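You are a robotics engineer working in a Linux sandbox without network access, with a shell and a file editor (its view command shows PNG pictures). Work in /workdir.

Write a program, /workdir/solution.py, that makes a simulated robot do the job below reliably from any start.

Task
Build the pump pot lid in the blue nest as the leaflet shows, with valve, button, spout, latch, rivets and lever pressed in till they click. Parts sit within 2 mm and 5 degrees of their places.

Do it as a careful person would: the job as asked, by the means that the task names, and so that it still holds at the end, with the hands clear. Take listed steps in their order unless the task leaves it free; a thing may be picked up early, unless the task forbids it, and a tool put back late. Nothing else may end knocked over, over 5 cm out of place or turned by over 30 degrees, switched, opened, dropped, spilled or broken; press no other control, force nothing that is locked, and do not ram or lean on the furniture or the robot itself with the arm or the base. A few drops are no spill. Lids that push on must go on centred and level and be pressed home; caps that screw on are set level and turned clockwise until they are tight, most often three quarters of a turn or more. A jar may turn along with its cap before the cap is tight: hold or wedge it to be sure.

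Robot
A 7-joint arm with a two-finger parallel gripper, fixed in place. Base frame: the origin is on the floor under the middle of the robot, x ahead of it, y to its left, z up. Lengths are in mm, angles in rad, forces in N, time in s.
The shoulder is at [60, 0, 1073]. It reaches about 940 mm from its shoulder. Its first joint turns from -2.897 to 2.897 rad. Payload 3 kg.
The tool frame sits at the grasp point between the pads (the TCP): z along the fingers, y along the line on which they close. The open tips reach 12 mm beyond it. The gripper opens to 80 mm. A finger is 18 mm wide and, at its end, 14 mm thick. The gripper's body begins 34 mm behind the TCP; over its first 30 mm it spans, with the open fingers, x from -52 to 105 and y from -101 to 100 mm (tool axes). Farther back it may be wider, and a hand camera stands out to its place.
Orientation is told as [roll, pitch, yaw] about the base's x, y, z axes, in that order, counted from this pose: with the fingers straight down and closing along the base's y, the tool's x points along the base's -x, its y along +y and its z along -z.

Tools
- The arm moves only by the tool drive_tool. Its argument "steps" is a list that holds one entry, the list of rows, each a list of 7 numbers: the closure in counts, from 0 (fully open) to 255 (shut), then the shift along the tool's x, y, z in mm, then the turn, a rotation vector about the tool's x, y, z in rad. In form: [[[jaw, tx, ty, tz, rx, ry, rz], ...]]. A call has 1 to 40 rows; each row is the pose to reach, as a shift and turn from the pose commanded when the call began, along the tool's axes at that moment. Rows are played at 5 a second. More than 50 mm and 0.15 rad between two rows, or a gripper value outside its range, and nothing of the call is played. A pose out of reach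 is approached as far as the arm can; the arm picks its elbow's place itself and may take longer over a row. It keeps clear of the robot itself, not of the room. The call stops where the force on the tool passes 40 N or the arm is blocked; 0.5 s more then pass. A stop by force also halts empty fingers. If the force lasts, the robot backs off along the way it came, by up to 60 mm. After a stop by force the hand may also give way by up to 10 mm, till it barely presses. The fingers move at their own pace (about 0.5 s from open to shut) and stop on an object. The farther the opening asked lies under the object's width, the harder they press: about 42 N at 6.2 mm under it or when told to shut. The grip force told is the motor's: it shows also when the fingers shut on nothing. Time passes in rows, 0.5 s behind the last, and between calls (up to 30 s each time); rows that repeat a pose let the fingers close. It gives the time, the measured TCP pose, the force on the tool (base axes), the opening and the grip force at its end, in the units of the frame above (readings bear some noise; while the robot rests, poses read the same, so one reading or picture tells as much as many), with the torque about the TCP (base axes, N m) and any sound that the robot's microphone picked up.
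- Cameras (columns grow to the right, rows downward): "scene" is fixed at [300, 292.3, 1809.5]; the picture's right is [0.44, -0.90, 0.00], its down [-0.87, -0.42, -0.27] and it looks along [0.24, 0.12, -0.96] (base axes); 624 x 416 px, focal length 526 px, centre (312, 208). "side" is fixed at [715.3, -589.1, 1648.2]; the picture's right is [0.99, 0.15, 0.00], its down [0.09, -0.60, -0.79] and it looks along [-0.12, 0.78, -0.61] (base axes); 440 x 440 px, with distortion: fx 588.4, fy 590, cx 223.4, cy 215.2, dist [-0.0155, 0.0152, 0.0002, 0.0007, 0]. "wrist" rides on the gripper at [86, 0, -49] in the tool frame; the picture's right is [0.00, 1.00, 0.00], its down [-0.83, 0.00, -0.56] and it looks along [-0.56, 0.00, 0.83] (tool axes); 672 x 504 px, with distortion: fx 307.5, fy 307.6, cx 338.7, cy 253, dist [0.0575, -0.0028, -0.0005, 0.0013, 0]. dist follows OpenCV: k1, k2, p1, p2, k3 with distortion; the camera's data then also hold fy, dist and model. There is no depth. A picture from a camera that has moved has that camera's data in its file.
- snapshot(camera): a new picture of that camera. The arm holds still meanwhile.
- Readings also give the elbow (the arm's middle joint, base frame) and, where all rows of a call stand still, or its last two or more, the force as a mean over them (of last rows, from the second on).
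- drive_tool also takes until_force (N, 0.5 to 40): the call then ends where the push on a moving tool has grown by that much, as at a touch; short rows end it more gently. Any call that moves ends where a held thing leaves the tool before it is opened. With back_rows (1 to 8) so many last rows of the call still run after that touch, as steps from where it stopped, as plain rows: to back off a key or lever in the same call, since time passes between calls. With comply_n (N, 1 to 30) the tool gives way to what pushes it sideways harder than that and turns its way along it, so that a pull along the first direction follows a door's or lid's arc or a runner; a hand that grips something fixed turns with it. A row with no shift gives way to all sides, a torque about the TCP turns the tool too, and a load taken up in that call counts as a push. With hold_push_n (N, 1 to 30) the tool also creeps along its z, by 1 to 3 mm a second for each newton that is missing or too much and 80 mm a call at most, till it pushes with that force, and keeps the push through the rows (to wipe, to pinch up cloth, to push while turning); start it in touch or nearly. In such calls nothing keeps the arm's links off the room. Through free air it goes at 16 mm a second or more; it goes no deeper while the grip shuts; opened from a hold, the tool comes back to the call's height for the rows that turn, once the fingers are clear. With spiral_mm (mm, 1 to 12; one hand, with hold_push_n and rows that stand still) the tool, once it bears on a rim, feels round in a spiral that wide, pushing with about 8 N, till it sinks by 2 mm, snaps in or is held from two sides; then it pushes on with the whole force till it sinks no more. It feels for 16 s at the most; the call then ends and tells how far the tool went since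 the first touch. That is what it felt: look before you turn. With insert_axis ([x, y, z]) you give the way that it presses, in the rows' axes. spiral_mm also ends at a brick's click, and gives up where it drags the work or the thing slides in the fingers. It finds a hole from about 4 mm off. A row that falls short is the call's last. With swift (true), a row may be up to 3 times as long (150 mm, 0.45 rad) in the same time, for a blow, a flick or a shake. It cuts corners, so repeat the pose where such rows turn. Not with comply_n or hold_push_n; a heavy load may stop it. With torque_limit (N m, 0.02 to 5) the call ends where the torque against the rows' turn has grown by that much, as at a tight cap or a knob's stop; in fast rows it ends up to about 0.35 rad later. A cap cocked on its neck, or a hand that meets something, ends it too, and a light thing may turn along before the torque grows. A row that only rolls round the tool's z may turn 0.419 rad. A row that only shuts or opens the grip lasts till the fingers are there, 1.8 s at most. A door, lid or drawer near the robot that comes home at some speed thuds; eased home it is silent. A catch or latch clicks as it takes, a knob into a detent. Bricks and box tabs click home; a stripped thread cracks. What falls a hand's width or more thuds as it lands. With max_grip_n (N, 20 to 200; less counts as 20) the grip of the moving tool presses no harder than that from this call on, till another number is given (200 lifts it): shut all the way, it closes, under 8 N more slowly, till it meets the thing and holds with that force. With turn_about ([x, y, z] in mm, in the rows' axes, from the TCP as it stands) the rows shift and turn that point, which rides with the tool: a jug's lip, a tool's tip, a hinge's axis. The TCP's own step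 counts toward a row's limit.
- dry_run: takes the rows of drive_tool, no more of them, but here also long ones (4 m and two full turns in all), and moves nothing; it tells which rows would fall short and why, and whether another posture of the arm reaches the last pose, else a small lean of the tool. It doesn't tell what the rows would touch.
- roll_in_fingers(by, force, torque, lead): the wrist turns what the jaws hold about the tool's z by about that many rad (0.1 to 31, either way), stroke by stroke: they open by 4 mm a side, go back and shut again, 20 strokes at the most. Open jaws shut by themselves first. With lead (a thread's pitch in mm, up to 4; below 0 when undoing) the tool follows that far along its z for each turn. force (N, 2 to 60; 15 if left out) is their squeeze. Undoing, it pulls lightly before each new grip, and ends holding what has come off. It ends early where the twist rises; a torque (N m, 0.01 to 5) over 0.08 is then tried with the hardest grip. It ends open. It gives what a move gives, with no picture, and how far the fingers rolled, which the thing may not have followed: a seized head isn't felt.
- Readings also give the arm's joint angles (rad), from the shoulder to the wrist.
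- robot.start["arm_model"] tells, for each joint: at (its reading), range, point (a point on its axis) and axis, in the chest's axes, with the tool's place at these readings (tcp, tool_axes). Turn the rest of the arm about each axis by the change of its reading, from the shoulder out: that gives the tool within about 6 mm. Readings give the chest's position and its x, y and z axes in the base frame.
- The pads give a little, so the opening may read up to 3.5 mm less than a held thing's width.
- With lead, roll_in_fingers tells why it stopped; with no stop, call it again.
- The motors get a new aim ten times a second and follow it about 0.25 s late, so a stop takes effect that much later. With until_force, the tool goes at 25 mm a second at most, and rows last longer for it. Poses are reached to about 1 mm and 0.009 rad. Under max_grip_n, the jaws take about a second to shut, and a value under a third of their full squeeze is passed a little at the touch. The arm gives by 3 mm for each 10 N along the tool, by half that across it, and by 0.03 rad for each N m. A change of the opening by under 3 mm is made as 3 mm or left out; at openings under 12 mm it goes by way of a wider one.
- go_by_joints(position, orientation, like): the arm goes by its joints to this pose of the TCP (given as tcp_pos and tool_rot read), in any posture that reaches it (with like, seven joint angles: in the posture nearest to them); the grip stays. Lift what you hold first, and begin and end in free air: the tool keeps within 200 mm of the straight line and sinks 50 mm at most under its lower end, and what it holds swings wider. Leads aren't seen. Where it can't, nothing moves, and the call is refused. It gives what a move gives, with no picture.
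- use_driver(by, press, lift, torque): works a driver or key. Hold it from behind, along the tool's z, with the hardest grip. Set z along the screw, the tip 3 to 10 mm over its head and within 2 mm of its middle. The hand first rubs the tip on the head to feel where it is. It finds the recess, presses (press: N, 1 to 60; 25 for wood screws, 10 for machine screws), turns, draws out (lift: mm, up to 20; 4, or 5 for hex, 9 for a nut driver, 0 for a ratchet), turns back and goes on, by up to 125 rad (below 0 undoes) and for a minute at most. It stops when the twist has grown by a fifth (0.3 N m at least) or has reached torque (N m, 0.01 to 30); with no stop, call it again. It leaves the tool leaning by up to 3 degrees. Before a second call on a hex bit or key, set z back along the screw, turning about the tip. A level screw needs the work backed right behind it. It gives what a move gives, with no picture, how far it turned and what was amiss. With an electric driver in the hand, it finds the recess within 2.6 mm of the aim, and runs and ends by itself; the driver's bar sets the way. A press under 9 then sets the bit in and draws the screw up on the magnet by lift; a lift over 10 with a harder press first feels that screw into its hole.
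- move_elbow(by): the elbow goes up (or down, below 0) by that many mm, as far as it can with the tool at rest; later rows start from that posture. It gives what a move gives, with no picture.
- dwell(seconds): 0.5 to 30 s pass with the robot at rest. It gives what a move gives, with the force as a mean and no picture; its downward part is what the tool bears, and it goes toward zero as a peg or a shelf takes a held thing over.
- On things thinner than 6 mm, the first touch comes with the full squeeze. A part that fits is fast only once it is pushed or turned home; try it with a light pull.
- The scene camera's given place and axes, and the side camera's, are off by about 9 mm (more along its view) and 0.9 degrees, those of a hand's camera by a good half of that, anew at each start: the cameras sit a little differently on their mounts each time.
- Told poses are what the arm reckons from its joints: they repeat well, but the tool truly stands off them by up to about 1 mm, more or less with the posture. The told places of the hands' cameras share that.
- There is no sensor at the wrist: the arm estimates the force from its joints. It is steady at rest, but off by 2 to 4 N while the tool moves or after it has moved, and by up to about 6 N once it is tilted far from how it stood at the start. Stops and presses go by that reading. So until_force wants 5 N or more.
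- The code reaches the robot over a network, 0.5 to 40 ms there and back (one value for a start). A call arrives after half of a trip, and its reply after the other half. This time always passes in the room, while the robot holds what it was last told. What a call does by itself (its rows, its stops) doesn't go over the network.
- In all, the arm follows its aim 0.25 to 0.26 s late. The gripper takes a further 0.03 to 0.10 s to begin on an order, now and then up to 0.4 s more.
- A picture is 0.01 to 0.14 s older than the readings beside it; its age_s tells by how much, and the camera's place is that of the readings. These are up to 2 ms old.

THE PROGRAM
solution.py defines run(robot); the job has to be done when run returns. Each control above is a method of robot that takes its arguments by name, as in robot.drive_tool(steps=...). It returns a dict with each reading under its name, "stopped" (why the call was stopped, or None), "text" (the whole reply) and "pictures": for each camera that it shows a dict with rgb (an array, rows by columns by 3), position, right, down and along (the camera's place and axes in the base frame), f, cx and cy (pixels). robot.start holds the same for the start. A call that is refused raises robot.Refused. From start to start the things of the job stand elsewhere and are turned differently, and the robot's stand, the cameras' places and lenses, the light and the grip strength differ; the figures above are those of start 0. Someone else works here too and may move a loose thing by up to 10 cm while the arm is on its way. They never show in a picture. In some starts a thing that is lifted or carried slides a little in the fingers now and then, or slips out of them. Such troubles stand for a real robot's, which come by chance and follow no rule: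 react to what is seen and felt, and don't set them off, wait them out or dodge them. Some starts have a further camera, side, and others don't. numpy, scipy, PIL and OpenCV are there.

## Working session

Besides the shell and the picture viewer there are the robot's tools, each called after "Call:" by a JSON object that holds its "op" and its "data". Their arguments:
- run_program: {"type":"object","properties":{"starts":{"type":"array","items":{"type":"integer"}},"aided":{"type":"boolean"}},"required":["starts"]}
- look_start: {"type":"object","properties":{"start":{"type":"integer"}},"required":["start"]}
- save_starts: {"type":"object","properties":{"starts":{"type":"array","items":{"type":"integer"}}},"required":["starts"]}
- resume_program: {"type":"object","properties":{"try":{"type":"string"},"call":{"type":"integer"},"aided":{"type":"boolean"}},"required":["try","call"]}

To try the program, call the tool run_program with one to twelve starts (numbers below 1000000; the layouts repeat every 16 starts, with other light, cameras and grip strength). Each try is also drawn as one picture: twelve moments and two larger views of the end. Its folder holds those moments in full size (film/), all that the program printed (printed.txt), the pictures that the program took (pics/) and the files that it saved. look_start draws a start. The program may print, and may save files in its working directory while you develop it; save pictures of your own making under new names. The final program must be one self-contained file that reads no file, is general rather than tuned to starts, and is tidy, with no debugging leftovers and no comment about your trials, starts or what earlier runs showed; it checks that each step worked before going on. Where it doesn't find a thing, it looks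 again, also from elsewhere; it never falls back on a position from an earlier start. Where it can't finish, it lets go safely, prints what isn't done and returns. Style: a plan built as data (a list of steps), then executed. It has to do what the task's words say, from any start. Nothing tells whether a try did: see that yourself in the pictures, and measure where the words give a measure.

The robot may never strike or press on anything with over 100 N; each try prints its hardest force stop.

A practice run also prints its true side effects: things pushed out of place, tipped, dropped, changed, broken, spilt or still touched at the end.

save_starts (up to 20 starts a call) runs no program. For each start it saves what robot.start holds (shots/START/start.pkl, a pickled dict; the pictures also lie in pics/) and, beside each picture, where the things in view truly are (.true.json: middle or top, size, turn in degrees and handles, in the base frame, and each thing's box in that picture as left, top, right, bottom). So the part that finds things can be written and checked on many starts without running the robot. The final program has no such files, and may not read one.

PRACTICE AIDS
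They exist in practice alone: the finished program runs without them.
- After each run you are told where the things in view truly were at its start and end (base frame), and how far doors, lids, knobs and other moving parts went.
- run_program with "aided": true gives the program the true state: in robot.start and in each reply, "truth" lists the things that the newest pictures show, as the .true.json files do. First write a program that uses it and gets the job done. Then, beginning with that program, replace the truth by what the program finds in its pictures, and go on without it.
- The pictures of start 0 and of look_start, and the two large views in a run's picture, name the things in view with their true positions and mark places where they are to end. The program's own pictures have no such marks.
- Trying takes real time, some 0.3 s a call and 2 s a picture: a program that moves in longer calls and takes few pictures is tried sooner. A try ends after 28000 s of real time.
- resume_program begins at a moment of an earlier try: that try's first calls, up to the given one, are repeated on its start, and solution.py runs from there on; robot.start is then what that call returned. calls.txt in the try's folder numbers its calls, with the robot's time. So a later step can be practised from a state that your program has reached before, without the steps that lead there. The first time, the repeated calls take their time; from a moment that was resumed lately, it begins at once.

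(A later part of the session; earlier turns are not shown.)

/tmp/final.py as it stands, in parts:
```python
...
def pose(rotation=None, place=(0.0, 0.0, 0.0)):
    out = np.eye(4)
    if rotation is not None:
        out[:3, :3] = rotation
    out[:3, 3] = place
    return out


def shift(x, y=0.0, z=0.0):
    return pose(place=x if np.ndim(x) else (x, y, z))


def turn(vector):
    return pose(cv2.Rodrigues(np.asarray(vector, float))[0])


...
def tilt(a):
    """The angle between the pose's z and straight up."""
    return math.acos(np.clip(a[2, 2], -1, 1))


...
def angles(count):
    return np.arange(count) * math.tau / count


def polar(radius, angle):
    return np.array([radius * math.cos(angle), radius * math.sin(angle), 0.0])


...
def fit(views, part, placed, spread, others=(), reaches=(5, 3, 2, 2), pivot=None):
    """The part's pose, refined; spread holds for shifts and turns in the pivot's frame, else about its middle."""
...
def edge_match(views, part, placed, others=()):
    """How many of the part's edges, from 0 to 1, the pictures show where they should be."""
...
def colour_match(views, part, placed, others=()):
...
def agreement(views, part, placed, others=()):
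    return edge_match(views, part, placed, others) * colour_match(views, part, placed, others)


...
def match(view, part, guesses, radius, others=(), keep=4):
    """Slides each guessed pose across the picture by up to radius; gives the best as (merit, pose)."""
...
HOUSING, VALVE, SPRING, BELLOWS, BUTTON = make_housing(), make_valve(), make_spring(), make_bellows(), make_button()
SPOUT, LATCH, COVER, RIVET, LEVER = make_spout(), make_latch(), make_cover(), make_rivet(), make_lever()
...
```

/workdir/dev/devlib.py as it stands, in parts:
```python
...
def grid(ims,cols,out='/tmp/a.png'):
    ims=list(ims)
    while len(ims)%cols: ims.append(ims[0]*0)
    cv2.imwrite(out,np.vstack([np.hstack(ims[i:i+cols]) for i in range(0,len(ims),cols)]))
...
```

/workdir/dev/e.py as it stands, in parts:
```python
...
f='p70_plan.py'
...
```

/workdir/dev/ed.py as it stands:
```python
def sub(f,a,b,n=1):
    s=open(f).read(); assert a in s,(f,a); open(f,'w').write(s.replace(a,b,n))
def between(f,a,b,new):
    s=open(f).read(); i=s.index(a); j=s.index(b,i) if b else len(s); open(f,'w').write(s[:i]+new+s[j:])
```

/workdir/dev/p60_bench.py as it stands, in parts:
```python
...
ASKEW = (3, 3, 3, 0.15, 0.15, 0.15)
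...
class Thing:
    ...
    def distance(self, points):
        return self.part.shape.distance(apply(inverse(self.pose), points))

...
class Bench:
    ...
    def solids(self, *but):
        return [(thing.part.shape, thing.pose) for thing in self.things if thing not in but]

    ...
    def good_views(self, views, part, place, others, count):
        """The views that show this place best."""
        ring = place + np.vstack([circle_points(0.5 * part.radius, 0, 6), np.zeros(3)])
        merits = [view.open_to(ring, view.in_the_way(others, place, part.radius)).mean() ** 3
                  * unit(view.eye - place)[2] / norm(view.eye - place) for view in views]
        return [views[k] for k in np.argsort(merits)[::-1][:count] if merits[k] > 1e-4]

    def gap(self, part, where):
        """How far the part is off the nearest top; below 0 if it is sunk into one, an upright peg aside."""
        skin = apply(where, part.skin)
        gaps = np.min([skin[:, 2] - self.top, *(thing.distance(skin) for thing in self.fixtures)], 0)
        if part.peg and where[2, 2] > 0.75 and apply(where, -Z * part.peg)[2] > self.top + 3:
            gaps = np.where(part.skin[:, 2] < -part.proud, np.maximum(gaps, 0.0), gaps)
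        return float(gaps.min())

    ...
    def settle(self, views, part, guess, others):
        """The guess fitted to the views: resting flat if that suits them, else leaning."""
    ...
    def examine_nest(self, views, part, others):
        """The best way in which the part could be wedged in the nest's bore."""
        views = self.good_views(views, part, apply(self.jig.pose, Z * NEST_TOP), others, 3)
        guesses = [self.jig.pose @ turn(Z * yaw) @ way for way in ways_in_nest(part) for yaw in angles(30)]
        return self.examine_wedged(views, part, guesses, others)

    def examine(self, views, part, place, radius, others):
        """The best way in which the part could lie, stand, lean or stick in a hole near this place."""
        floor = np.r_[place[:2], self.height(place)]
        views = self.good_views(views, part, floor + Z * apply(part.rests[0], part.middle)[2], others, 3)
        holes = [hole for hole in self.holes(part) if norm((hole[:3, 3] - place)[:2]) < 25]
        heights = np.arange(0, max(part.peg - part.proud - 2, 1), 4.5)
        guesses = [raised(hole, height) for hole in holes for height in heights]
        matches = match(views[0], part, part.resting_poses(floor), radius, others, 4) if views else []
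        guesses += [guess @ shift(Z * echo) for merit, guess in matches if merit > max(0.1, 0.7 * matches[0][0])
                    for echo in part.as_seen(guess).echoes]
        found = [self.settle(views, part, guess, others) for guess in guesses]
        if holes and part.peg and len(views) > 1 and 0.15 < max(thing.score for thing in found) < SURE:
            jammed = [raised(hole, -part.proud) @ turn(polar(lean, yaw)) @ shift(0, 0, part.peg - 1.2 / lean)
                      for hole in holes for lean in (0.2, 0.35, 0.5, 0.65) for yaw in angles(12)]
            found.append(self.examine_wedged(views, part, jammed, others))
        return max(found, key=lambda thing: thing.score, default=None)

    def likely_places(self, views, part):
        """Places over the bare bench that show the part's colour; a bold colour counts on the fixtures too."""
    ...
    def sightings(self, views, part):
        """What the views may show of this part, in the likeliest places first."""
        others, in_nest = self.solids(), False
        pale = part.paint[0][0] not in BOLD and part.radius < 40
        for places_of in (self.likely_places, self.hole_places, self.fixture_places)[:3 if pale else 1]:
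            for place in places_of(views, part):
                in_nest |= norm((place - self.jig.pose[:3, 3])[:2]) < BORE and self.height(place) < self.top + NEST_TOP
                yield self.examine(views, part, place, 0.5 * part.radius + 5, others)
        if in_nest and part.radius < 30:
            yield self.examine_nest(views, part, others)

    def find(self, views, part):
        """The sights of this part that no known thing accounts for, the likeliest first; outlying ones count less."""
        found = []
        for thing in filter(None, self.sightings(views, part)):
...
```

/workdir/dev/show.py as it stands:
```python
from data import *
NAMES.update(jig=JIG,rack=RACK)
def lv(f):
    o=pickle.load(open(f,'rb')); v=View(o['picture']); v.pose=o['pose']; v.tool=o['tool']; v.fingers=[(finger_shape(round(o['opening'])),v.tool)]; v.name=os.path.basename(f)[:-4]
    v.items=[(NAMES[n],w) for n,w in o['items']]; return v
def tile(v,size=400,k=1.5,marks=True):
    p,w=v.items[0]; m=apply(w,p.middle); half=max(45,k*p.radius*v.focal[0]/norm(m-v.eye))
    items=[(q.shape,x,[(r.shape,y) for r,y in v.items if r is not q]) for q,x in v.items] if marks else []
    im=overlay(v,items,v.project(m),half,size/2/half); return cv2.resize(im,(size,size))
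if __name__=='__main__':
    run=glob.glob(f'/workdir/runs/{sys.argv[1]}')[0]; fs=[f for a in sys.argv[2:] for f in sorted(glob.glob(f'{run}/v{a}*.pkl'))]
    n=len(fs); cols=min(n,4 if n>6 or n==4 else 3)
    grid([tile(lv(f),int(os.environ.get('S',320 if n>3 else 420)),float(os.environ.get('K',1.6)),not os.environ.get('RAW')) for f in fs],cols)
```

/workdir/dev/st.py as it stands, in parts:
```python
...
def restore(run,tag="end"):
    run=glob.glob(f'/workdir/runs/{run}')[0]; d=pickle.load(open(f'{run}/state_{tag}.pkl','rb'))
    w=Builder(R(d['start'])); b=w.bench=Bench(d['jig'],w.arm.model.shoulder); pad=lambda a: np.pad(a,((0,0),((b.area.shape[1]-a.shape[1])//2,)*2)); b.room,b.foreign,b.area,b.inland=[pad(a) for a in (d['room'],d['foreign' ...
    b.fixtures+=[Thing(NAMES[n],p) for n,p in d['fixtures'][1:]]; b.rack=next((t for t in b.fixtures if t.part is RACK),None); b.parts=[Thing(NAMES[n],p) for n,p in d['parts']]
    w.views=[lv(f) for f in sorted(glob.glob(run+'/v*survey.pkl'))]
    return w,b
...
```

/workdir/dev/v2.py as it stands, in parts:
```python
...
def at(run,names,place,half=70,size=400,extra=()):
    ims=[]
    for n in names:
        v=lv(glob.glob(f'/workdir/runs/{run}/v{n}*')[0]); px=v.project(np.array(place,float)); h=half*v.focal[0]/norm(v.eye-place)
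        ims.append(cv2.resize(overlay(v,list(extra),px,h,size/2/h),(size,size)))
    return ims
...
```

```bash
cd /workdir/dev; cat p85_worker.py p90_main.py
```

```text
# ---------------------------------------------------------------------------
# Handling a part
# ---------------------------------------------------------------------------

HOVER = 50.0
TOUCH = 8.0
SOFT_GRIP, FIRM_GRIP = 20, 200
SLIDES = (-3.0, -1.5, 1.5, 3.0, 4.5, 6.0, 8.0)
TIPS = [turn(axis * angle) for axis, angle in ((X, 0.05), (X, -0.05), (Y, 0.06), (Y, -0.06))]
PECKS = (0 * X, 0 * X, X, -X, Y, -Y, 2 * X, -2 * X)


class Handler(Scout):
    """Takes a part, carries it and sets it down. held is the load's pose in the tool's frame."""

    def take(self, thing, move):
        arm, part = self.arm, thing.part
        self.travel(move.source @ move.tool, HOVER, move.hold.opening)
        view, others = self.snap(), self.bench.solids(thing)
        if len(view.visible(part.shape, move.source, view.in_the_way(others, thing.middle, part.radius))) > 20:
            seen = fit([view], part, move.source, (0.3, 0.3, 0.2, 0.003, 0.003, 0.01), others, (3, 2))
            score = edge_match([view], part, seen, others)
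            say(" hover", view.number, score, difference(seen, move.source)[:3])  #dbg
            keep(view, "hover", [(part, seen)])  #dbg
            if score < 0.35:
                self.bench.mirages.append(Thing(part, move.source))
                raise Trouble(f"the {part.name} isn't where it was")
            move.source = seen
        grip = move.source @ move.tool
        if not (arm.move(raised(grip, 8), until_force=TOUCH + 2) and arm.move(grip, step=2.5, until_force=TOUCH)):
            if arm.at[2, 3] > grip[2, 3] + 1.5:
                self.bench.mishaps.append(grip)
                raise Trouble(f"the fingers met something at the {part.name}")
        arm.set_jaws(0, max_grip_n=SOFT_GRIP if part in (SPRING, BELLOWS) else FIRM_GRIP)
        say(" grip", arm.opening, move.hold.width, difference(arm.at, grip)[:3])  #dbg
        if not max(0.8, move.hold.width - 4.5) < arm.opening < move.hold.width + 1.5:
            arm.set_jaws(move.hold.opening)
            self.bench.mishaps.append(grip)
            raise Trouble(f"the fingers didn't get the {part.name}")
        self.bench.parts.remove(thing)
        self.load, self.width, arm.emptied = thing, arm.opening, False
        self.held = shift(apply(inverse(arm.at), grip[:3, 3]) * (1, 0, 1)) @ inverse(move.tool)
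        arm.rise(15, until_force=20)
        key = (id(thing), move.berth.base and move.berth.base.part.name)  #dbg
        self.drop_at = RNG.uniform(0, 1.15) if key not in DROPPED and RNG.uniform() < INJECT else None  #dbg
        self.drop_at is None or DROPPED.add(key)  #dbg

    def let_go(self, where, opening):
        """Opens the fingers and lifts them clear; the load is then expected at this pose."""
        self.load.pose = where
        self.bench.parts.append(self.load)
        self.load = None
        self.arm.set_jaws(opening)
        self.arm.rise(35, until_force=20)

    def see_load(self, view, move):
        """Measures how the load sits in the fingers, where it may have tipped, or slid downward at any time.

        A slide along the line of sight doesn't show, nor does the tipping of a peg that is seen end on.
        """
        part, guess = self.load.part, view.tool @ self.held
        if not self.holding():
            raise Trouble(f"the {part.name} slipped out")
        sight = unit(apply(guess, part.middle) - view.eye)
        ways = [-Z] + [way for way in [-guess[:3, :3] @ move.source[2, :3]] if way[2] > -0.9]
        ways = [way for way in ways + [unit(sum(ways))] * (len(ways) - 1) if abs(way @ sight) < 0.8]
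        end_on = abs(guess[:3, 2] @ sight) > 0.9
        spread = (0.4, 0.3, 0.4, 0.03, 0.02, 0.01) if not end_on else (0.4, 0.3, 0.4, 0.008, 0.008, 0.01)
        tipped = [view.tool @ tip @ self.held for tip in TIPS if not end_on]
        slid = [shift(way * length) @ guess for way in ways for length in SLIDES]
        seen, score = best_fit([view], part, [guess, *tipped, *slid], spread, pivot=view.tool)
        if score < 0.6:
            guesses = [seen, *(shift(way * length) @ where for way in ways for length in SLIDES for where in tipped)]
            seen, score = best_fit([view], part, guesses, spread, pivot=view.tool)
        say(" load", view.number, score, difference(seen, guess)[:3], rotvec(inverse(view.tool) @ seen @ inverse(self.held)), "err", self.err(part, seen))  #dbg
        if score > 0.35:
            self.held = inverse(view.tool) @ seen
        elif move.berth.base is not None:
            keep(view, "aim", [(part, seen)])  #dbg
            raise Trouble(f"the {part.name} sits askew in the fingers")

    def aim(self, move):
        """The load's goal, measured from here."""
        view, base, part = self.snap(), move.berth.base, self.load.part
        self.see_load(view, move)
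        load = view.tool @ self.held
        if base is None:
            keep(view, "aim", [(part, load)])  #dbg
            return move.target
        others = [*self.bench.solids(base), (part.shape, load)]
        seen = fit([view], base.part, base.pose, (0.4, 0.4, 0.2, 0.002, 0.002, 0.004), others, (3, 2, 2))
        say(" base", edge_match([view], base.part, seen, others), difference(seen, base.pose))  #dbg
        keep(view, "aim", [(part, load), (base.part, seen)])  #dbg
        return seen @ inverse(base.pose) @ move.target

    def lower(self, move):
        """Lowers the load into its berth and gives its pose there."""
        arm, berth, target = self.arm, move.berth, move.target

        def tool_at(height):
            return raised(target, height) @ inverse(self.held)

        def is_in():
            height = (arm.at @ self.held)[2, 3] - target[2, 3]
            return berth.base is None or height < max(move.short + 2.5, min(berth.entry - 3, 6))

        for peck in PECKS[:None if berth.tips else 2]:
            for _ in range(3):
                self.travel(tool_at(move.short), berth.entry + 16 - move.short)
                self.drop_at is None or self.inject(shift(0, 0, -8) @ arm.aim)  #dbg
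                target = self.aim(move)
                if norm(difference(tool_at(berth.entry + 16), arm.aim) * (1, 1, 0, 60, 60, 60)) < 3:
                    break
            target = shift(arm.at[:3, :3] @ peck * (1, 1, 0)) @ target
            if arm.move(tool_at(berth.entry + 8), until_force=TOUCH):
                tip = -Z * self.load.part.peg
                onward = shift((apply(target, tip) - apply(arm.at @ self.held, tip)) * (1, 1, 0))
                if arm.move(onward @ tool_at(berth.entry + 3), step=2.5, until_force=TOUCH):
                    say(" near", onward[:2, 3], (apply(arm.at @ self.held, tip) - apply(target, tip))[:2])  #dbg
                    arm.move(onward @ tool_at(move.short - 1.5 * (move.short == 0)), step=2.5, until_force=TOUCH)
            say(" down", difference(arm.at, tool_at(0))[:3], arm.force, LOG[-1][-1])  #dbg
            if not self.holding():
                raise Trouble(f"the {self.load.part.name} slipped out")
            if not is_in() and not berth.tips:
                arm.feel_in(4)
                say(" FEEL", difference(arm.at, tool_at(0))[:3], arm.force, [l[-40:] for l in LOG[-1][-1]])  #dbg
            if is_in():
                return target
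            arm.move(tool_at(berth.entry + 16), until_force=20)
        self.bench.mishaps.append(tool_at(move.short))
        raise Trouble(f"the {self.load.part.name} doesn't go in")

    def put_back(self, move):
        """Sets the load down where it came from; if it has fallen, it is expected under the hand."""
        where, part, rack = move.source, self.load.part, self.bench.rack
        if self.holding():
            with contextlib.suppress(Trouble):
                if self.bench.in_rack(self.load):
                    socket = Berth(where, rack, part.peg - part.proud)
                    self.lower(dataclasses.replace(move, berth=socket, target=where, short=0))
                else:
                    self.travel(where @ inverse(self.held), part.peg + 15)
            self.arm.move(raised(where, 0.5) @ inverse(self.held), step=3.0, until_force=TOUCH)
        if not self.holding():
            below = apply(self.arm.at @ self.held, part.middle)
            where = level(*below[:2], self.bench.height(below)) @ part.rests[0]
        self.let_go(where, move.hold.opening)

    def carry(self, thing, move, forces=()):
        """Takes the thing to the move's berth and presses it in with these forces; True if it got there."""
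        say(" move", thing.part.name, move.cost, "w", move.hold.width, "lean", *[round(math.degrees(math.acos(min(1, -(w @ move.tool)[2, 2]))) * np.sign((w @ move.tool)[2, 0])) for w in (move.source, move.target)], "short", move.short, move.berth.base.part.name.upper() if move.berth.base else "ASIDE")  #dbg
        try:
            self.take(thing, move)
            target = self.lower(move)
        except Trouble as trouble:
            print(f"Trying again, as {trouble}.")
            say("TROUBLE", trouble)  #dbg
            if self.load is not None:
                self.put_back(move)
            return False
        if forces and move.short < 1.5 and self.arm.at[2, 2] < -0.95:
            self.arm.press(forces)
            say(" pressed", (self.arm.at @ self.held)[2, 3] - target[2, 3])  #dbg
        self.let_go(target, move.hold.opening)
        return True

    def shove(self, thing):
        """Sweeps the thing out of a tight place with a fingertip and finds it again; False if there is no way to."""
        arm, stroke = self.arm, Planner(self.bench, self.arm, thing).best_shove()
        say("SHOVE", thing.part.name, apply(inverse(self.bench.jig.pose), thing.middle), stroke and (stroke[2], (stroke[1] - stroke[0])[:3, 3].round().tolist(), round(math.degrees(math.acos(min(1, -stroke[0][2, 2]))))))  #dbg
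        if stroke is None:
            return False
        first, last, opening = stroke
        self.bench.mishaps.append(last)
        self.travel(first, HOVER, opening)
        if arm.move(raised(first, 8), until_force=TOUCH + 2) and arm.move(first, step=2.5, until_force=TOUCH):
            arm.move(last, step=3.0, until_force=TOUCH + 2)
            say(" shoved", (arm.at - first)[:3, 3], arm.force, LOG[-1][-1])  #dbg
            thing.pose = shift(0.8 * (arm.at - first)[:3, 3] * (1, 1, 0)) @ thing.pose
            arm.move(shift(3 * unit((first - last)[:3, 3])) @ arm.aim)
        arm.rise(HOVER, until_force=20)
        self.locate(thing)
        return True

    def push(self, thing, forces):
        """Presses on the thing's top with the fingertips: shut, or on the cover open to the width of its collar."""
        arm, opening = self.arm, 52 if thing.part is COVER else 0
        top = apply(thing.pose, thing.part.crown) + Z * TIP
        terrain = Terrain(self.bench, [other for other in self.bench.things if other is not thing])

        def ease(tool):
            fingers = terrain.clearance(terrain.easy, tool, finger_points(opening))[0]
            hand = terrain.clearance(terrain.wide, tool, HAND_BODY)[0]
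            return min(fingers, 4) + min(hand, 10) - 0.1 * abs(arm.model.split(tool)[1] - arm.yaw)

        heading = bearing(top - arm.model.shoulder)
        tool = max((tool_pose(top, heading + yaw) for yaw in np.arange(-1.5, 3.0, 0.1)), key=ease)
        self.travel(tool, 22, opening)
        if arm.move(raised(tool, 12), until_force=TOUCH):
            arm.move(raised(tool, -1.5), step=2.5, until_force=TOUCH)
        say(" touch", thing.part.name, arm.at[2, 3] - top[2], arm.force, LOG[-1][-1])  #dbg
        arm.press(forces)
        say(" pushed", arm.at[2, 3] - top[2], arm.force)  #dbg
        arm.move(raised(tool, 30))


# ---------------------------------------------------------------------------
# Building
# ---------------------------------------------------------------------------

FIRM, LIGHT = (12, 19, 25, 30, 33, 36), (12, 16)
TRIES, SHOVES = 12, 4


class Builder(Handler):
    def __init__(self, robot):
        super().__init__(robot)
        self.clicked = []

    def spare_clicks(self):
        """How many more parts were heard to click in, and not to pop out, than have been built in."""
        return self.arm.clicks - self.arm.pops - len(self.clicked)

    def sockets(self, thing):
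        """The free holes of the rack in which this thing could stand, unless it stands in one."""
        bench, part = self.bench, thing.part
        others = [other for other in bench.parts if other is not thing]
        return [Berth(socket, bench.rack, part.peg - part.proud, 7.0) for socket in bench.sockets(part)
                if not bench.in_rack(thing) and all(other.distance(socket[None, :3, 3])[0] > 8 for other in others)]

    def choose_move(self, thing, seats):
        """What to move next, and how: the thing toward a seat or the rack, or first a neighbour that is in the way."""
        bench = self.bench
        near = sorted((other for other in bench.parts if other is not thing and thing.gap_to(other) < HAND_ROOM
                       and not bench.in_rack(other)), key=thing.gap_to)
        for limit, (count, mover) in itertools.product((HARD, 3 * HARD), enumerate([thing, *near])):
            move = Planner(bench, self.arm, thing, without=near[:count]).best_move(seats, self.sockets(thing), limit)
            if move and mover is not thing:
                self.locate(mover)
                move = Planner(bench, self.arm, mover).move_aside(limit=limit, shunned=[thing])
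            if move:
                return mover, move
        return None

    def next_move(self, thing, seats):
        """As choose_move, but a thing that the fingers can't get is first shoved to where they can."""
        if sum(norm(mishap[:3, 3] - thing.middle) < 25 for mishap in self.bench.mishaps) > 2:
            self.shove(thing)
        for _ in range(SHOVES):
            choice = self.choose_move(thing, seats)
            if choice:
                return choice
            if not self.shove(thing):
                break
        self.bench.mirages.append(Thing(thing.part, thing.pose))
        self.dump(f"noway{SHOTS[0]}")  #dbg
        raise Trouble(f"there is no way to take the {thing.part.name}")

    def is_ready(self, thing, steps):
        """Whether the thing is out of the way and will be easy to build in when its turn comes."""
        bench, seats, to_come = self.bench, {JIG: self.bench.jig.pose}, []
        if thing.part.sockets and bench.rack:
            return bench.in_rack(thing)
        if thing.gap_to(bench.jig) < 8:
            return False
        for step in steps:
            seats[step.part] = seats[step.base] @ step.seat
            if step.part is thing.part:
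                break
            to_come.append(Thing(step.part, seats[step.part]))
        return bench.from_nest(thing) > NEST_ROOM or bool(Planner(bench, self.arm, thing, to_come).move_between(
            thing.pose, [Berth(seats[thing.part], slack=10)], EASY))

    def stage(self, thing, steps):
        """Brings the thing to the rack or to a bare place, as far as there is a way."""
        for _ in range(TRIES):
            self.locate(thing)
            if self.is_ready(thing, steps):
                return
            self.carry(*self.next_move(thing, []))

    def prepare(self, steps):
        """Stands the pegs in the rack and clears the nest, while there is still room for the hand to lean."""
        bench = self.bench
        for part, count in collections.Counter(step.part for step in steps).items():
            for _ in range(count - sum(thing.part is part for thing in bench.parts)):
                with contextlib.suppress(Trouble):
                    bench.parts.append(self.search(part, bench.jig.middle))
        for _ in range(2):
            for thing in sorted(bench.parts, key=lambda thing: (-thing.part.radius, bench.from_nest(thing))):
                with contextlib.suppress(Trouble):
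                    if not self.is_ready(thing, steps):
                        self.stage(thing, steps)
        self.dump("prepared")  #dbg

    def settle_lid(self):
        """Presses the lid back down in the nest; a push on the spout's bracket can tip it."""
        for thing in self.clicked:
            if thing.part is BUTTON:
                self.push(thing, LIGHT)

    def misfit(self, thing, seat, heights=(0, 2.5, 5, 8)):
        """Looks for the thing at these heights over its seat; gives its offset sideways and upward, and its match."""
        bench, part, base = self.bench, thing.part, seat.base
        views = [self.look(thing.middle, 140 + part.radius, lean) for lean in (0.0, 0.6)]
        others = bench.solids(base)
        under = fit(views, base.part, base.pose, (0.4, 0.4, 0.2, 0.002, 0.002, 0.004), others, (3, 2, 2))
        goal = under @ inverse(base.pose) @ seat.pose
        guesses = [raised(goal, height) for height in heights]
        seen, score = best_fit(views, part, guesses, (1, 1, 1, 0.02, 0.02, 0.03), bench.solids(thing))
        off = difference(seen, goal)
        say(" SEATED", part.name, views[0].number, score, "base", edge_match(views, base.part, under, others), off[:3], "tilt", math.degrees(tilt(seen)), "yaw", off[5] * 57.3, "err", self.err(part, seen))  #dbg
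        for view in views: keep(view, "seated", [(part, seen), (base.part, under)])  #dbg
        thing.pose = seen @ inverse(goal) @ seat.pose
        return norm(off[:2]) + part.radius * tilt(seen) / 3, off[2], score

    def finish(self, thing, seat, step):
        """Pushes the thing home if it needs that; True if it then sits as it should."""
        if step.clicks:
            if self.spare_clicks() < 1 and step.part is not SPOUT:
                self.push(thing, FIRM)
            if self.spare_clicks() < 1:
                return False
            with contextlib.suppress(Trouble):
                if self.misfit(thing, seat, heights=[0])[2] < 0.3:
                    self.measure(thing)
            return norm(difference(thing.pose, seat.pose)[:3]) < 12
        beside, above, score = self.misfit(thing, seat)
        if thing.part is COVER and (above > 1.8 or beside > 2.2):
            self.push(thing, LIGHT)
            beside, above, score = self.misfit(thing, seat)
        return score > 0.4 and beside < 2.6 and above < 2.2

    def advance(self, thing, seat, step):
        """Makes the next move toward the thing's seat, or clears that of a stray part; True once it sits there."""
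        for other in [other for other in self.bench.parts if other is not thing]:
            if other.gap_to(Thing(thing.part, seat.pose)) < 1.5:
                self.locate(other)
                self.carry(*self.next_move(other, []))
                return False
        self.locate(thing)
        mover, move = self.next_move(thing, [seat])
        if move.berth is not seat:
            self.carry(mover, move)
            return False
        if self.carry(thing, move, FIRM if step.clicks else ()) and self.finish(thing, seat, step):
            return True
        if step.part in (LATCH, SPOUT):
            self.settle_lid()
        return False

    def build(self, step):
        bench = self.bench
        base = next(thing for thing in bench.fixtures if thing.part is step.base)
        seat = Berth(base.pose @ step.seat, base, step.entry, step.slack, step.tips)
        bench.due = {step.part: [seat.pose]}
        if all(thing.part is not step.part for thing in bench.parts):
            bench.parts.append(self.search(step.part, bench.jig.middle))
        thing = min((thing for thing in bench.parts if thing.part is step.part), key=bench.from_nest)
        setbacks = 0
        for _ in range(TRIES):
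            try:
                if self.advance(thing, seat, step):
                    break
            except Trouble as trouble:
                say("SETBACK", trouble)  #dbg
                setbacks += 1
                if setbacks > 2:
                    raise
                self.check(other for other in bench.parts if other is not thing and thing.gap_to(other) < HAND_ROOM)
        else:
            raise Trouble(f"the {step.part.name} won't go in")
        yaw = bearing((seat if step.part.round else thing).pose[:3, 0])
        thing.pose = level(*thing.pose[:2, 3], seat.pose[2, 3], yaw)
        bench.parts.remove(thing)
        bench.fixtures.append(thing)
        if step.clicks:
            self.clicked.append(thing)

    def secure(self):
        """Presses the clicked parts in again, the latest first, if one of them was heard to come loose."""
        for thing in self.clicked[::-1] * 2:
            if self.spare_clicks() < 0 and thing.part not in (SPOUT, VALVE):
                self.push(thing, FIRM)
        if self.spare_clicks() < 0:
            raise Trouble("a part has come loose again")

    def withdraw(self):
        """Sets down what the fingers hold and takes the hand well clear."""
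        if self.load is not None:
            self.arm.move(raised(self.arm.aim, self.bench.top - self.arm.at[2, 3]), step=5.0, until_force=TOUCH)
            self.let_go(self.arm.at @ self.held, self.arm.opening + 2 * JAW_GAP)
        self.arm.rise(max(0.0, BENCH_HEIGHT + 260 - self.arm.at[2, 3]), until_force=20)


# ---------------------------------------------------------------------------
# The plan
# ---------------------------------------------------------------------------

@dataclasses.dataclass
class Step:
    """A part, what it goes on and where; how far it goes in, and how far short of that it may be let go.

    tips tells that the seat juts out of the nest, so that pressing beside its hole would tip the lid.
    """
    part: Part
    base: Part
    seat: np.ndarray
    entry: float
    slack: float = 0.0
    clicks: bool = False
    tips: bool = False


PLAN = [
    Step(HOUSING, JIG, shift(0, 0, 12), entry=19),
    Step(VALVE, HOUSING, shift(0, 0, 28.5), entry=10, clicks=True),
    Step(SPRING, HOUSING, shift(0, 0, 18), entry=23, slack=2),
    Step(BELLOWS, HOUSING, shift(0, 0, 18), entry=33, slack=2),
    Step(BUTTON, HOUSING, shift(0, 0, 58.6), entry=7, clicks=True),
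    Step(LATCH, HOUSING, shift(0, 58.3, 53.6), entry=21, slack=10, clicks=True, tips=True),
    Step(SPOUT, HOUSING, shift(0, -81, 38), entry=24.8, clicks=True, tips=True),
    Step(COVER, HOUSING, shift(0, 0, 50.8), entry=24),
    *(Step(RIVET, COVER, shift(*place, 11.6), entry=12.5, slack=5, clicks=True) for place in RIVET_PLACES),
    Step(LEVER, COVER, shift(42, 0, 11.8), entry=7.2, clicks=True),
]


def run(robot):
    builder, to_do = Builder(robot), list(PLAN)
    try:
        builder.locate_jig()
        builder.calibrate()
        builder.survey([step.part for step in PLAN])
        builder.prepare(PLAN)
        while to_do:
            builder.build(to_do[0])
            builder.secure()
            del to_do[0]
        print("The lid is built.")
    except (Trouble, robot.Refused) as trouble:
        print(f"Stopped, as {trouble}. Not done: {', '.join(step.part.name for step in to_do)}.")
    finally:  #dbg
        builder.dump("end")  #dbg
        open("log.txt", "w").write("\n".join(" ".join(map(str, row)) for row in LOG))  #dbg
    with contextlib.suppress(robot.Refused):
        builder.withdraw()
```

```bash
cd /workdir/runs; grep -h "INJECT cover" 02[789]*/say.txt; echo; echo natural; for d in 01[5-9]* 02[0-6]*; do n=$(grep -c "slipped out" $d/say.txt 2>/dev/null); m=$(grep -c "^ move" $d/say.txt 2>/dev/null); echo -n "$d:$n/$m "; done; echo; grep -h "slipped out" 01[5-9]*/say.txt 02[0-6]*/say.txt | sort | uniq -c; cat ../dev/v2.py; cat ../dev/st.py; cat ../dev/x5.py
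```

```text
INJECT cover [273.9 143.2 34.4]
INJECT cover [227.5 40.9 37.5]
INJECT cover [27.1 23.3 129.1]
INJECT cover [-.01 -0.5 108.7]
INJECT cover [-217.2 -51.9 33.9]
INJECT cover [20.0 -17.7 126.3]
INJECT cover [313.5 91.4 35.0]
INJECT cover [191.1 56.5 35.1]
INJECT cover [22.6 16.0 126.6]

natural
015_start10:0/46 015_start11:0/7 015_start12:0/26 015_start14:2/14 015_start2:0/24 015_start4:0/21 016_start11:/ 017_start0:0/21 017_start1:2/27 017_start11:4/28 017_start14:2/28 017_start3:0/24 017_start5:1/17 018_start1:/ 019_start13:0/23 019_start15:0/24 019_start6:0/23 019_start7:0/22 019_start8:0/21 019_start9:1/28 020_start17:0/52 020_start18:0/17 020_start20:1/22 020_start21:2/35 020_start23:2/29 020_start24:0/26 020_start26:0/49 020_start28:0/57 020_start29:1/15 020_start30:0/23 021_start24:/ 022_start32:0/15 022_start33:1/24 022_start34:0/18 022_start35:0/15 022_start36:0/22 022_start37:2/26 022_start40:0/21 022_start42:2/20 022_start44:0/32 022_start45:1/24 023_start43:0/22 023_start46:0/23 023_start48:0/13 023_start50:2/19 023_start51:1/21 023_start58:0/23 024_start32:5/18 024_start35:0/22 024_start39:0/23 024_start47:0/24 024_start48:1/28 024_start50:1/21 025_start32:2/26 025_start38:4/28 025_start41:2/26 025_start42:2/28 025_start49:0/22 025_start50:3/28 026_start52:3/20 026_start53:0/20 026_start56:3/25 026_start59:3/21 026_start60:0/21 026_start61:0/25 
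      2 TROUBLE the bellows slipped out
      2 TROUBLE the button slipped out
      3 TROUBLE the cover slipped out
      2 TROUBLE the housing slipped out
     11 TROUBLE the latch slipped out
     23 TROUBLE the rivet slipped out
      7 TROUBLE the spout slipped out
      3 TROUBLE the spring slipped out
      3 TROUBLE the valve slipped out
from st import *
def at(run,names,place,half=70,size=400,extra=()):
    ims=[]
    for n in names:
        v=lv(glob.glob(f'/workdir/runs/{run}/v{n}*')[0]); px=v.project(np.array(place,float)); h=half*v.focal[0]/norm(v.eye-place)
        ims.append(cv2.resize(overlay(v,list(extra),px,h,size/2/h),(size,size)))
    return ims
if __name__=='__main__':
    grid(at('027_start54',['087','091','127','128'],(225,677,767))+at('027_start64',['168','171','172','173'],(718,411,764),110)+at('027_start55',['107','108','109','110'],(381,475,793))+at('027_start62',['240','241','256','257'],(441,628,824),40),4)
from show import *
class R:
    def __init__(s,start): s.start=start
def scene(s): return next(v for v in load(s) if v.tag=='scene')
def restore(run,tag="end"):
    run=glob.glob(f'/workdir/runs/{run}')[0]; d=pickle.load(open(f'{run}/state_{tag}.pkl','rb'))
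    w=Builder(R(d['start'])); b=w.bench=Bench(d['jig'],w.arm.model.shoulder); pad=lambda a: np.pad(a,((0,0),((b.area.shape[1]-a.shape[1])//2,)*2)); b.room,b.foreign,b.area,b.inland=[pad(a) for a in (d['room'],d['foreign'],d['area'],d.get('inland',d['room']))]; w.mount=d['mount']; w.arm.told=w.arm.aim=d['at']
    b.fixtures+=[Thing(NAMES[n],p) for n,p in d['fixtures'][1:]]; b.rack=next((t for t in b.fixtures if t.part is RACK),None); b.parts=[Thing(NAMES[n],p) for n,p in d['parts']]
    w.views=[lv(f) for f in sorted(glob.glob(run+'/v*survey.pkl'))]
    return w,b
def chart(b):
    im=np.dstack([b.area*80,np.minimum(b.room*3,255),np.minimum(b.foreign*2,255)]).astype(np.uint8)
    for th in b.things: im[b.cells(th.skin)]=255
    return np.ascontiguousarray(im[::-1])
if __name__=='__main__':
    grid([chart(restore(r,'survey')[1]) for r in sys.argv[1:]],2)
from v2 import *
V=lambda *n,run='027_start54': [lv(glob.glob(f'/workdir/runs/{run}/v{k}*')[0]) for k in n]
w,b=restore('027_start54'); b.parts=[t for t in b.parts if t.part is not SPRING]; p=SPRING
for vs,true in ((V('127','128'),(224.3,677.7,767)),(V('087','088'),(224.3,677.7,767)),(V('089','090','091','092'),(224.3,677.7,767)),(V('082','083'),(184,549,766))):
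    for t in b.find(vs,p): print(f"{t.score:.2f} e{edge_match(t.views,p,t.pose):.2f} c{colour_match(t.views,p,t.pose):.2f} {(t.middle-true).round(1)} z{t.pose[2,2]:.2f}")
    print()
w,b=restore('027_start62'); p=RIVET; b.parts=[t for t in b.parts if t.part is not RIVET]; cov=next(t for t in b.fixtures if t.part is COVER); print([t.part.name for t in b.fixtures])
b.due={RIVET:[cov.pose@shift(*RIVET_PLACES[1],11.6)]}; print(b.due[RIVET][0][:3,3])
vs=V('240','241',run='027_start62')
for t in b.find(vs,p): print(f"{t.score:.2f} {(t.middle).round(1)} z{t.pose[2,2]:.2f}")
```

```bash
cd /workdir/dev; export OMP_NUM_THREADS=1; cat show.py | head -60; ls ../runs/029_start66 | grep -E "v1[34]"; ls ../runs/029_start72 | grep -E "v1[34]"; grep -n -A12 "INJECT cover" ../runs/029_start66/say.txt | tail -16; grep -n -A12 "INJECT cover" ../runs/029_start72/say.txt | tail -16
python -c "
from v2 import *
grid(at('029_start66',['141','142','143','144'],(575,447,798),110)+at('029_start72',['137','138','139','140'],(585,474,764),110),4)"
```

```text
from data import *
NAMES.update(jig=JIG,rack=RACK)
def lv(f):
    o=pickle.load(open(f,'rb')); v=View(o['picture']); v.pose=o['pose']; v.tool=o['tool']; v.fingers=[(finger_shape(round(o['opening'])),v.tool)]; v.name=os.path.basename(f)[:-4]
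    v.items=[(NAMES[n],w) for n,w in o['items']]; return v
def tile(v,size=400,k=1.5,marks=True):
    p,w=v.items[0]; m=apply(w,p.middle); half=max(45,k*p.radius*v.focal[0]/norm(m-v.eye))
    items=[(q.shape,x,[(r.shape,y) for r,y in v.items if r is not q]) for q,x in v.items] if marks else []
    im=overlay(v,items,v.project(m),half,size/2/half); return cv2.resize(im,(size,size))
if __name__=='__main__':
    run=glob.glob(f'/workdir/runs/{sys.argv[1]}')[0]; fs=[f for a in sys.argv[2:] for f in sorted(glob.glob(f'{run}/v{a}*.pkl'))]
    n=len(fs); cols=min(n,4 if n>6 or n==4 else 3)
    grid([tile(lv(f),int(os.environ.get('S',320 if n>3 else 420)),float(os.environ.get('K',1.6)),not os.environ.get('RAW')) for f in fs],cols)
v130inspect.pkl
v131inspect.pkl
v132hover.pkl
v133aim.pkl
v134seated.pkl
v135seated.pkl
v136seated.pkl
v137seated.pkl
v138inspect.pkl
v139inspect.pkl
v140hover.pkl
v141inspect.pkl
v142inspect.pkl
v143search.pkl
v144search.pkl
v145search.pkl
v146search.pkl
v147search.pkl
v148search.pkl
v149search.pkl
v130seated.pkl
v131seated.pkl
v132inspect.pkl
v133inspect.pkl
v134hover.pkl
v135inspect.pkl
v136inspect.pkl
v137search.pkl
v138search.pkl
v139search.pkl
v140search.pkl
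v141search.pkl
v142search.pkl
v143search.pkl
v144search.pkl
v145search.pkl
v146search.pkl
v147inspect.pkl
v148inspect.pkl
v149search.pkl
238:INJECT cover [20.0 -17.7 126.3]
239-TROUBLE the cover slipped out
240-inspect cover 141 [(0.03, 1), (0.06, 16)] err [-37.9 68.8 35.9]
241-SETBACK the cover isn't to be found
242-CHECK rivet
243-inspect rivet 153 [(0.73, 0)] err [1.0 0.4 0.7]
244-inspect cover 155 [(0.02, 0), (0.06, 24)] err [-24.0 76.3 35.4]
245-SETBACK the cover isn't to be found
246-CHECK rivet
247-inspect rivet 167 [(0.73, 0)] err [1.1 0.4 0.5]
248-inspect cover 169 [(0.03, 1), (0.06, 23)] err [-21.9 75.2 35.8]
249-SETBACK the cover isn't to be found
245:INJECT cover [22.6 16.0 126.6]
246-TROUBLE the cover slipped out
247-inspect cover 135 [(0.01, 0), (0.03, 36)] err [-194.7 52.7 69.9]
248-SETBACK the cover isn't to be found
249-inspect cover 147 [(0.03, 1), (0.02, 23)] err [-158.3 47.4 70.3]
250-SETBACK the cover isn't to be found
251-inspect cover 159 [(0.03, 1), (0.02, 16)] err [-158.2 47.4 70.1]
252-SETBACK the cover isn't to be found
```

View /tmp/a.png

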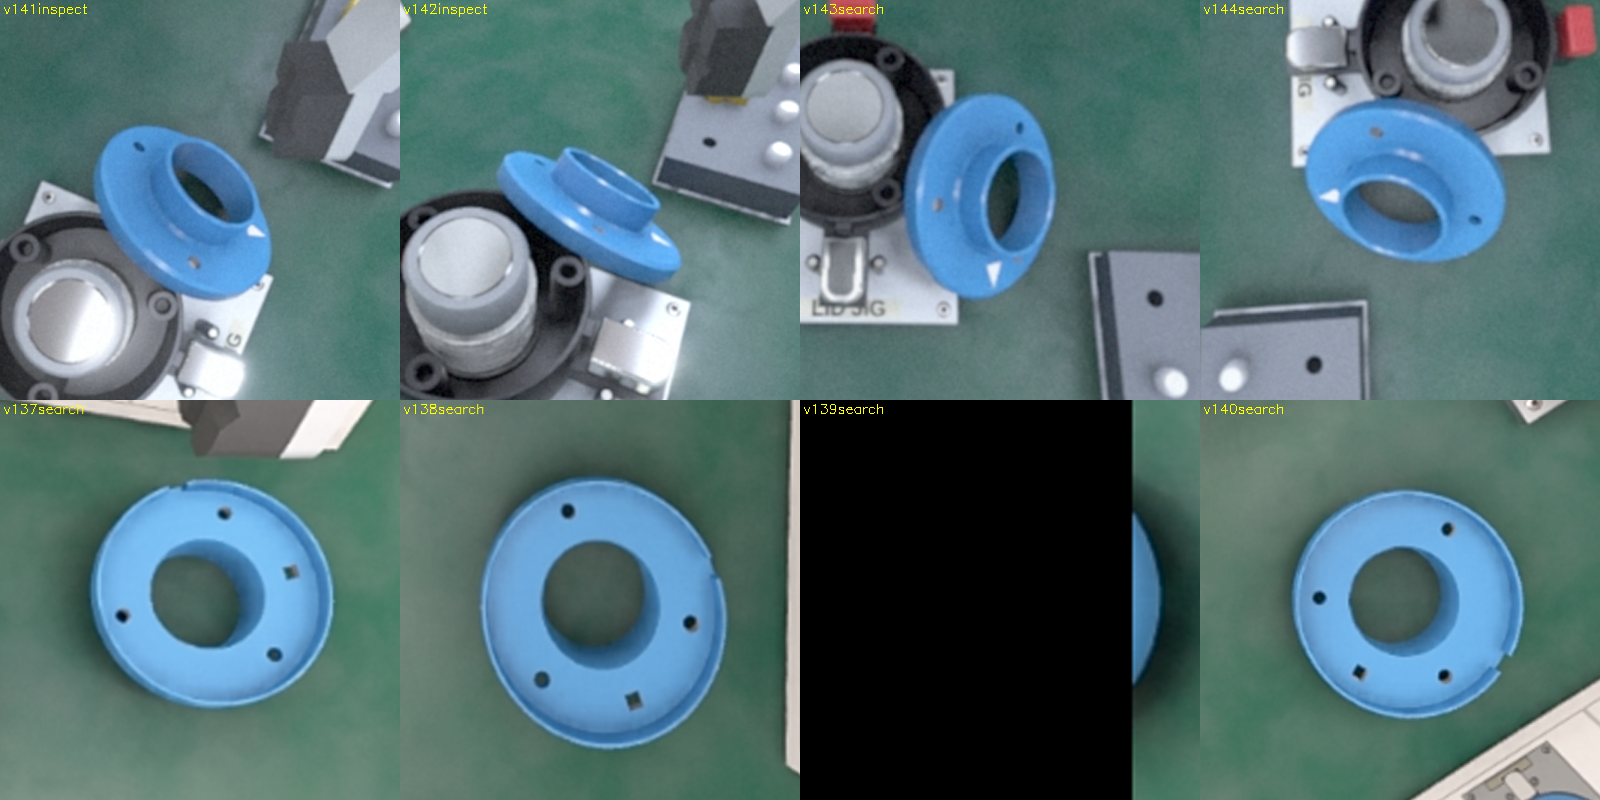

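```bash
cd /workdir/dev; mkdir -p bak/c10; cp p*.py bak/c10/; cat tail_j.py | head -40; cat build.sh final.sh; cat data.py | head -30; ls ../runs/029_start66 | grep -v "^v"; tail -3 ../runs/029_start66/calls.txt; grep -n "" ../runs/029_start66/calls.txt | sed -n '1,5p'
```

```text
def run(robot):
    arm = Arm(robot); m = arm.model; j0 = arm.joints.copy(); j1 = np.array([0.6, 0.35, 0, 2.45, 2.1, 0.55, -2.7])
    def go(j, tag):
        T = m.forward(j)[0]; rot = Rotation.from_matrix((T @ FINGERS_DOWN)[:3, :3]).as_euler("xyz")
        try:
            r = robot.go_by_joints(position=T[:3, 3].tolist(), orientation=rot.tolist(), like=j.tolist()); arm._read(r); arm.aim = arm.at
            print(tag, "ok", np.round(arm.joints - j, 2).tolist(), np.round(T[:3, 3])); return True
        except robot.Refused as e:
            print(tag, "REFUSED", str(e)[:300], np.round(T[:3, 3])); return False
    go(j1, "whole")
    for s in (0.25, 0.5, 0.75, 1.0):
        go(j0 + s * (j1 - j0), s)
    go(j0, "back")
#!/bin/bash
# usage: build.sh tail.py
cd /workdir/dev
cat p[0-9][0-9]_*.py "$@" > ../solution.py
python -c "compile(open('/workdir/solution.py').read(),'s','exec')" && wc -l ../solution.py
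#!/bin/bash
cd /workdir/dev
cat p[0-9][0-9]_*.py | grep -v '#dbg$' > ${1:-../solution.py}
python lint.py ${1:-../solution.py}
from devlib import *
from m7 import bench
import time,sys
def folder(s): return f'/workdir/runs/{"006" if s<8 else "007"}_start{s}'
def load(s):
    vs=[]
    for f in sorted(glob.glob(folder(s)+'/snap*.pkl')):
        v=loadview(f); v.at=v.o['at']; v.tag=v.name[7:]
        if v.tag!='scene': v.fingers=[(finger_shape(80),v.at)]
        vs.append(v)
    return vs
NAMES=dict(housing=HOUSING,spring=SPRING,bellows=BELLOWS,cover=COVER,valve=VALVE,button=BUTTON,spout=SPOUT,latch=LATCH,rivet=RIVET,lever=LEVER)
def truths(s):
    out=[]
    for t in pickle.load(open(folder(s)+'/truth.pkl','rb')):
        n=t['name'].split()[-1]
        if n in NAMES: out.append((NAMES[n],np.array(t['centre'],float),t))
    return out
np.set_printoptions(suppress=True,linewidth=200)
def loadcal(s):
    vs=[v for v in load(s) if v.tag!='scene']; mount,jig,rack=pickle.load(open(f'/workdir/dev/cal{s}.pkl','rb'))
    for v in vs: v.pose=v.told@mount
    jig=level(*jig[:3,3],bearing(jig[:3,0])); rack=level(*rack[:3,3],bearing(rack[:3,0]))
    return vs,jig,rack
def nearest_views(vs,c,n):
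    ok=[v for v in vs if v.open_to(c[None],v.fingers)[0] and v.within(v.project(c),30)]
    return sorted(ok,key=lambda v:norm(v.eye-c)+.3*norm(v.project(c)-v.centre))[:n]
calls.txt
film
film.png
log.txt
pics
printed.txt
say.txt
solution.py
state_end.pkl
state_prepared.pkl
state_survey.pkl
1029 1296.5 s drive_tool
1030 1296.5 s snapshot
1031 1303.3 s drive_tool
1:1 2.9 s go_by_joints
2:2 3.6 s drive_tool
3:3 3.6 s snapshot
4:4 5.8 s go_by_joints
5:5 6.5 s drive_tool
```

```bash
cd /workdir/dev; export OMP_NUM_THREADS=1; python - <<'E'
from ed import *
sub('p60_bench.py','''    def examine(self, views, part, place, radius, others):''','''    def examine_propped(self, views, part, place, others):
        """The best way in which a wide part could be propped on a fixture: its lean first, then its turn on its axis."""
        views = self.good_views(views, part, place + Z * part.radius, others, 3)
        guesses = [shift(place + Z * height) @ turn(polar(lean, yaw)) @ shift(-part.middle) for height in (55, 30, 80)
                   for lean in (0.2, 0.5, 0.8, 1.1) for yaw in angles(12)]
        found = []
        for _, guess in match(views[0], part, guesses, part.radius, others) if views else []:
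            where = fit(views, part, guess, 5 * np.array(ASKEW), others, (9, 7, 5, 3, 2))
            where = max((where @ turn(Z * yaw) for yaw in angles(60)), key=lambda at: agreement(views, part, at, others))
            found.append(self.settle(views, part, where, others))
        return max(found, key=lambda thing: thing.score, default=None)

    def examine(self, views, part, place, radius, others):''')
sub('p60_bench.py','''            yield self.examine_nest(views, part, others)
''','''            yield self.examine_nest(views, part, others)
        for place in self.likely_places(views, part)[:3] if part in (HOUSING, COVER) else []:
            if min(thing.distance(place[None])[0] for thing in self.fixtures) < part.radius:
                yield self.examine_propped(views, part, place, others)
''')
E
./build.sh; cat > a1.py <<'E'
from v2 import *
import time
V=lambda *n,run='029_start66': [lv(glob.glob(f'/workdir/runs/{run}/v{k}*')[0]) for k in n]
w,b=restore('029_start66'); b.parts=[t for t in b.parts if t.part is not COVER]; p=COVER; true=np.array((575,447,798)); ims=[]
for names in (('141','142'),('143','144'),('145','146','147','148'),('149','150','151','152'),('155','156'),('169','170')):
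    vs=V(*names); t0=time.time(); f=b.find(vs,p)
    print(names, f'{time.time()-t0:.1f}s', [ (q.round(),) for q in b.likely_places(vs,p)[:3]])
    for t in f: print(f"   {t.score:.2f} e{edge_match(t.views,p,t.pose,b.solids()):.2f} c{colour_match(t.views,p,t.pose,b.solids()):.2f} {(t.middle-true).round(1)} tilt {math.degrees(tilt(t.pose)):.0f} gap {b.gap(p,t.pose):.1f} y {t.pose[:3,1].round(2)}")
    if f and names[0] in('141','143'): ims+=at('029_start66',names,true,90,400,[(p.shape,f[0].pose,b.solids())])
if ims: grid(ims,4)
E
python a1.py
```

```text
2528 ../solution.py
('141', '142') 9.8s [(array([593., 444., 750.]),), (array([533., 413., 750.]),), (array([639., 494., 750.]),)]
   0.70 e0.72 c0.97 [0.4 0.1 0.4] tilt 42 gap -0.3 y [0.65 0.68 0.35]
('143', '144') 11.4s [(array([596., 452., 750.]),), (array([543., 409., 750.]),), (array([628., 512., 750.]),)]
   0.75 e0.77 c0.98 [0.3 0.4 0.3] tilt 43 gap -0.1 y [0.65 0.67 0.35]
('145', '146', '147', '148') 10.0s [(array([594., 439., 750.]),), (array([534., 407., 750.]),), (array([626., 499., 750.]),)]
   0.75 e0.81 c0.98 [0.  0.9 0.7] tilt 44 gap -0.0 y [0.65 0.67 0.36]
('149', '150', '151', '152') 31.5s [(array([593., 448., 750.]),), (array([533., 416., 750.]),), (array([639., 497., 750.]),)]
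('155', '156') 21.0s [(array([587., 446., 750.]),), (array([527., 414., 750.]),), (array([633., 496., 750.]),)]
   0.64 e0.73 c0.87 [0.2 0.4 0.8] tilt 43 gap 0.2 y [0.67 0.67 0.33]
('169', '170') 21.6s [(array([589., 444., 750.]),), (array([529., 413., 750.]),), (array([635., 494., 750.]),)]
   0.62 e0.71 c0.87 [0.3 0.5 1. ] tilt 43 gap 0.5 y [0.64 0.68 0.36]
```

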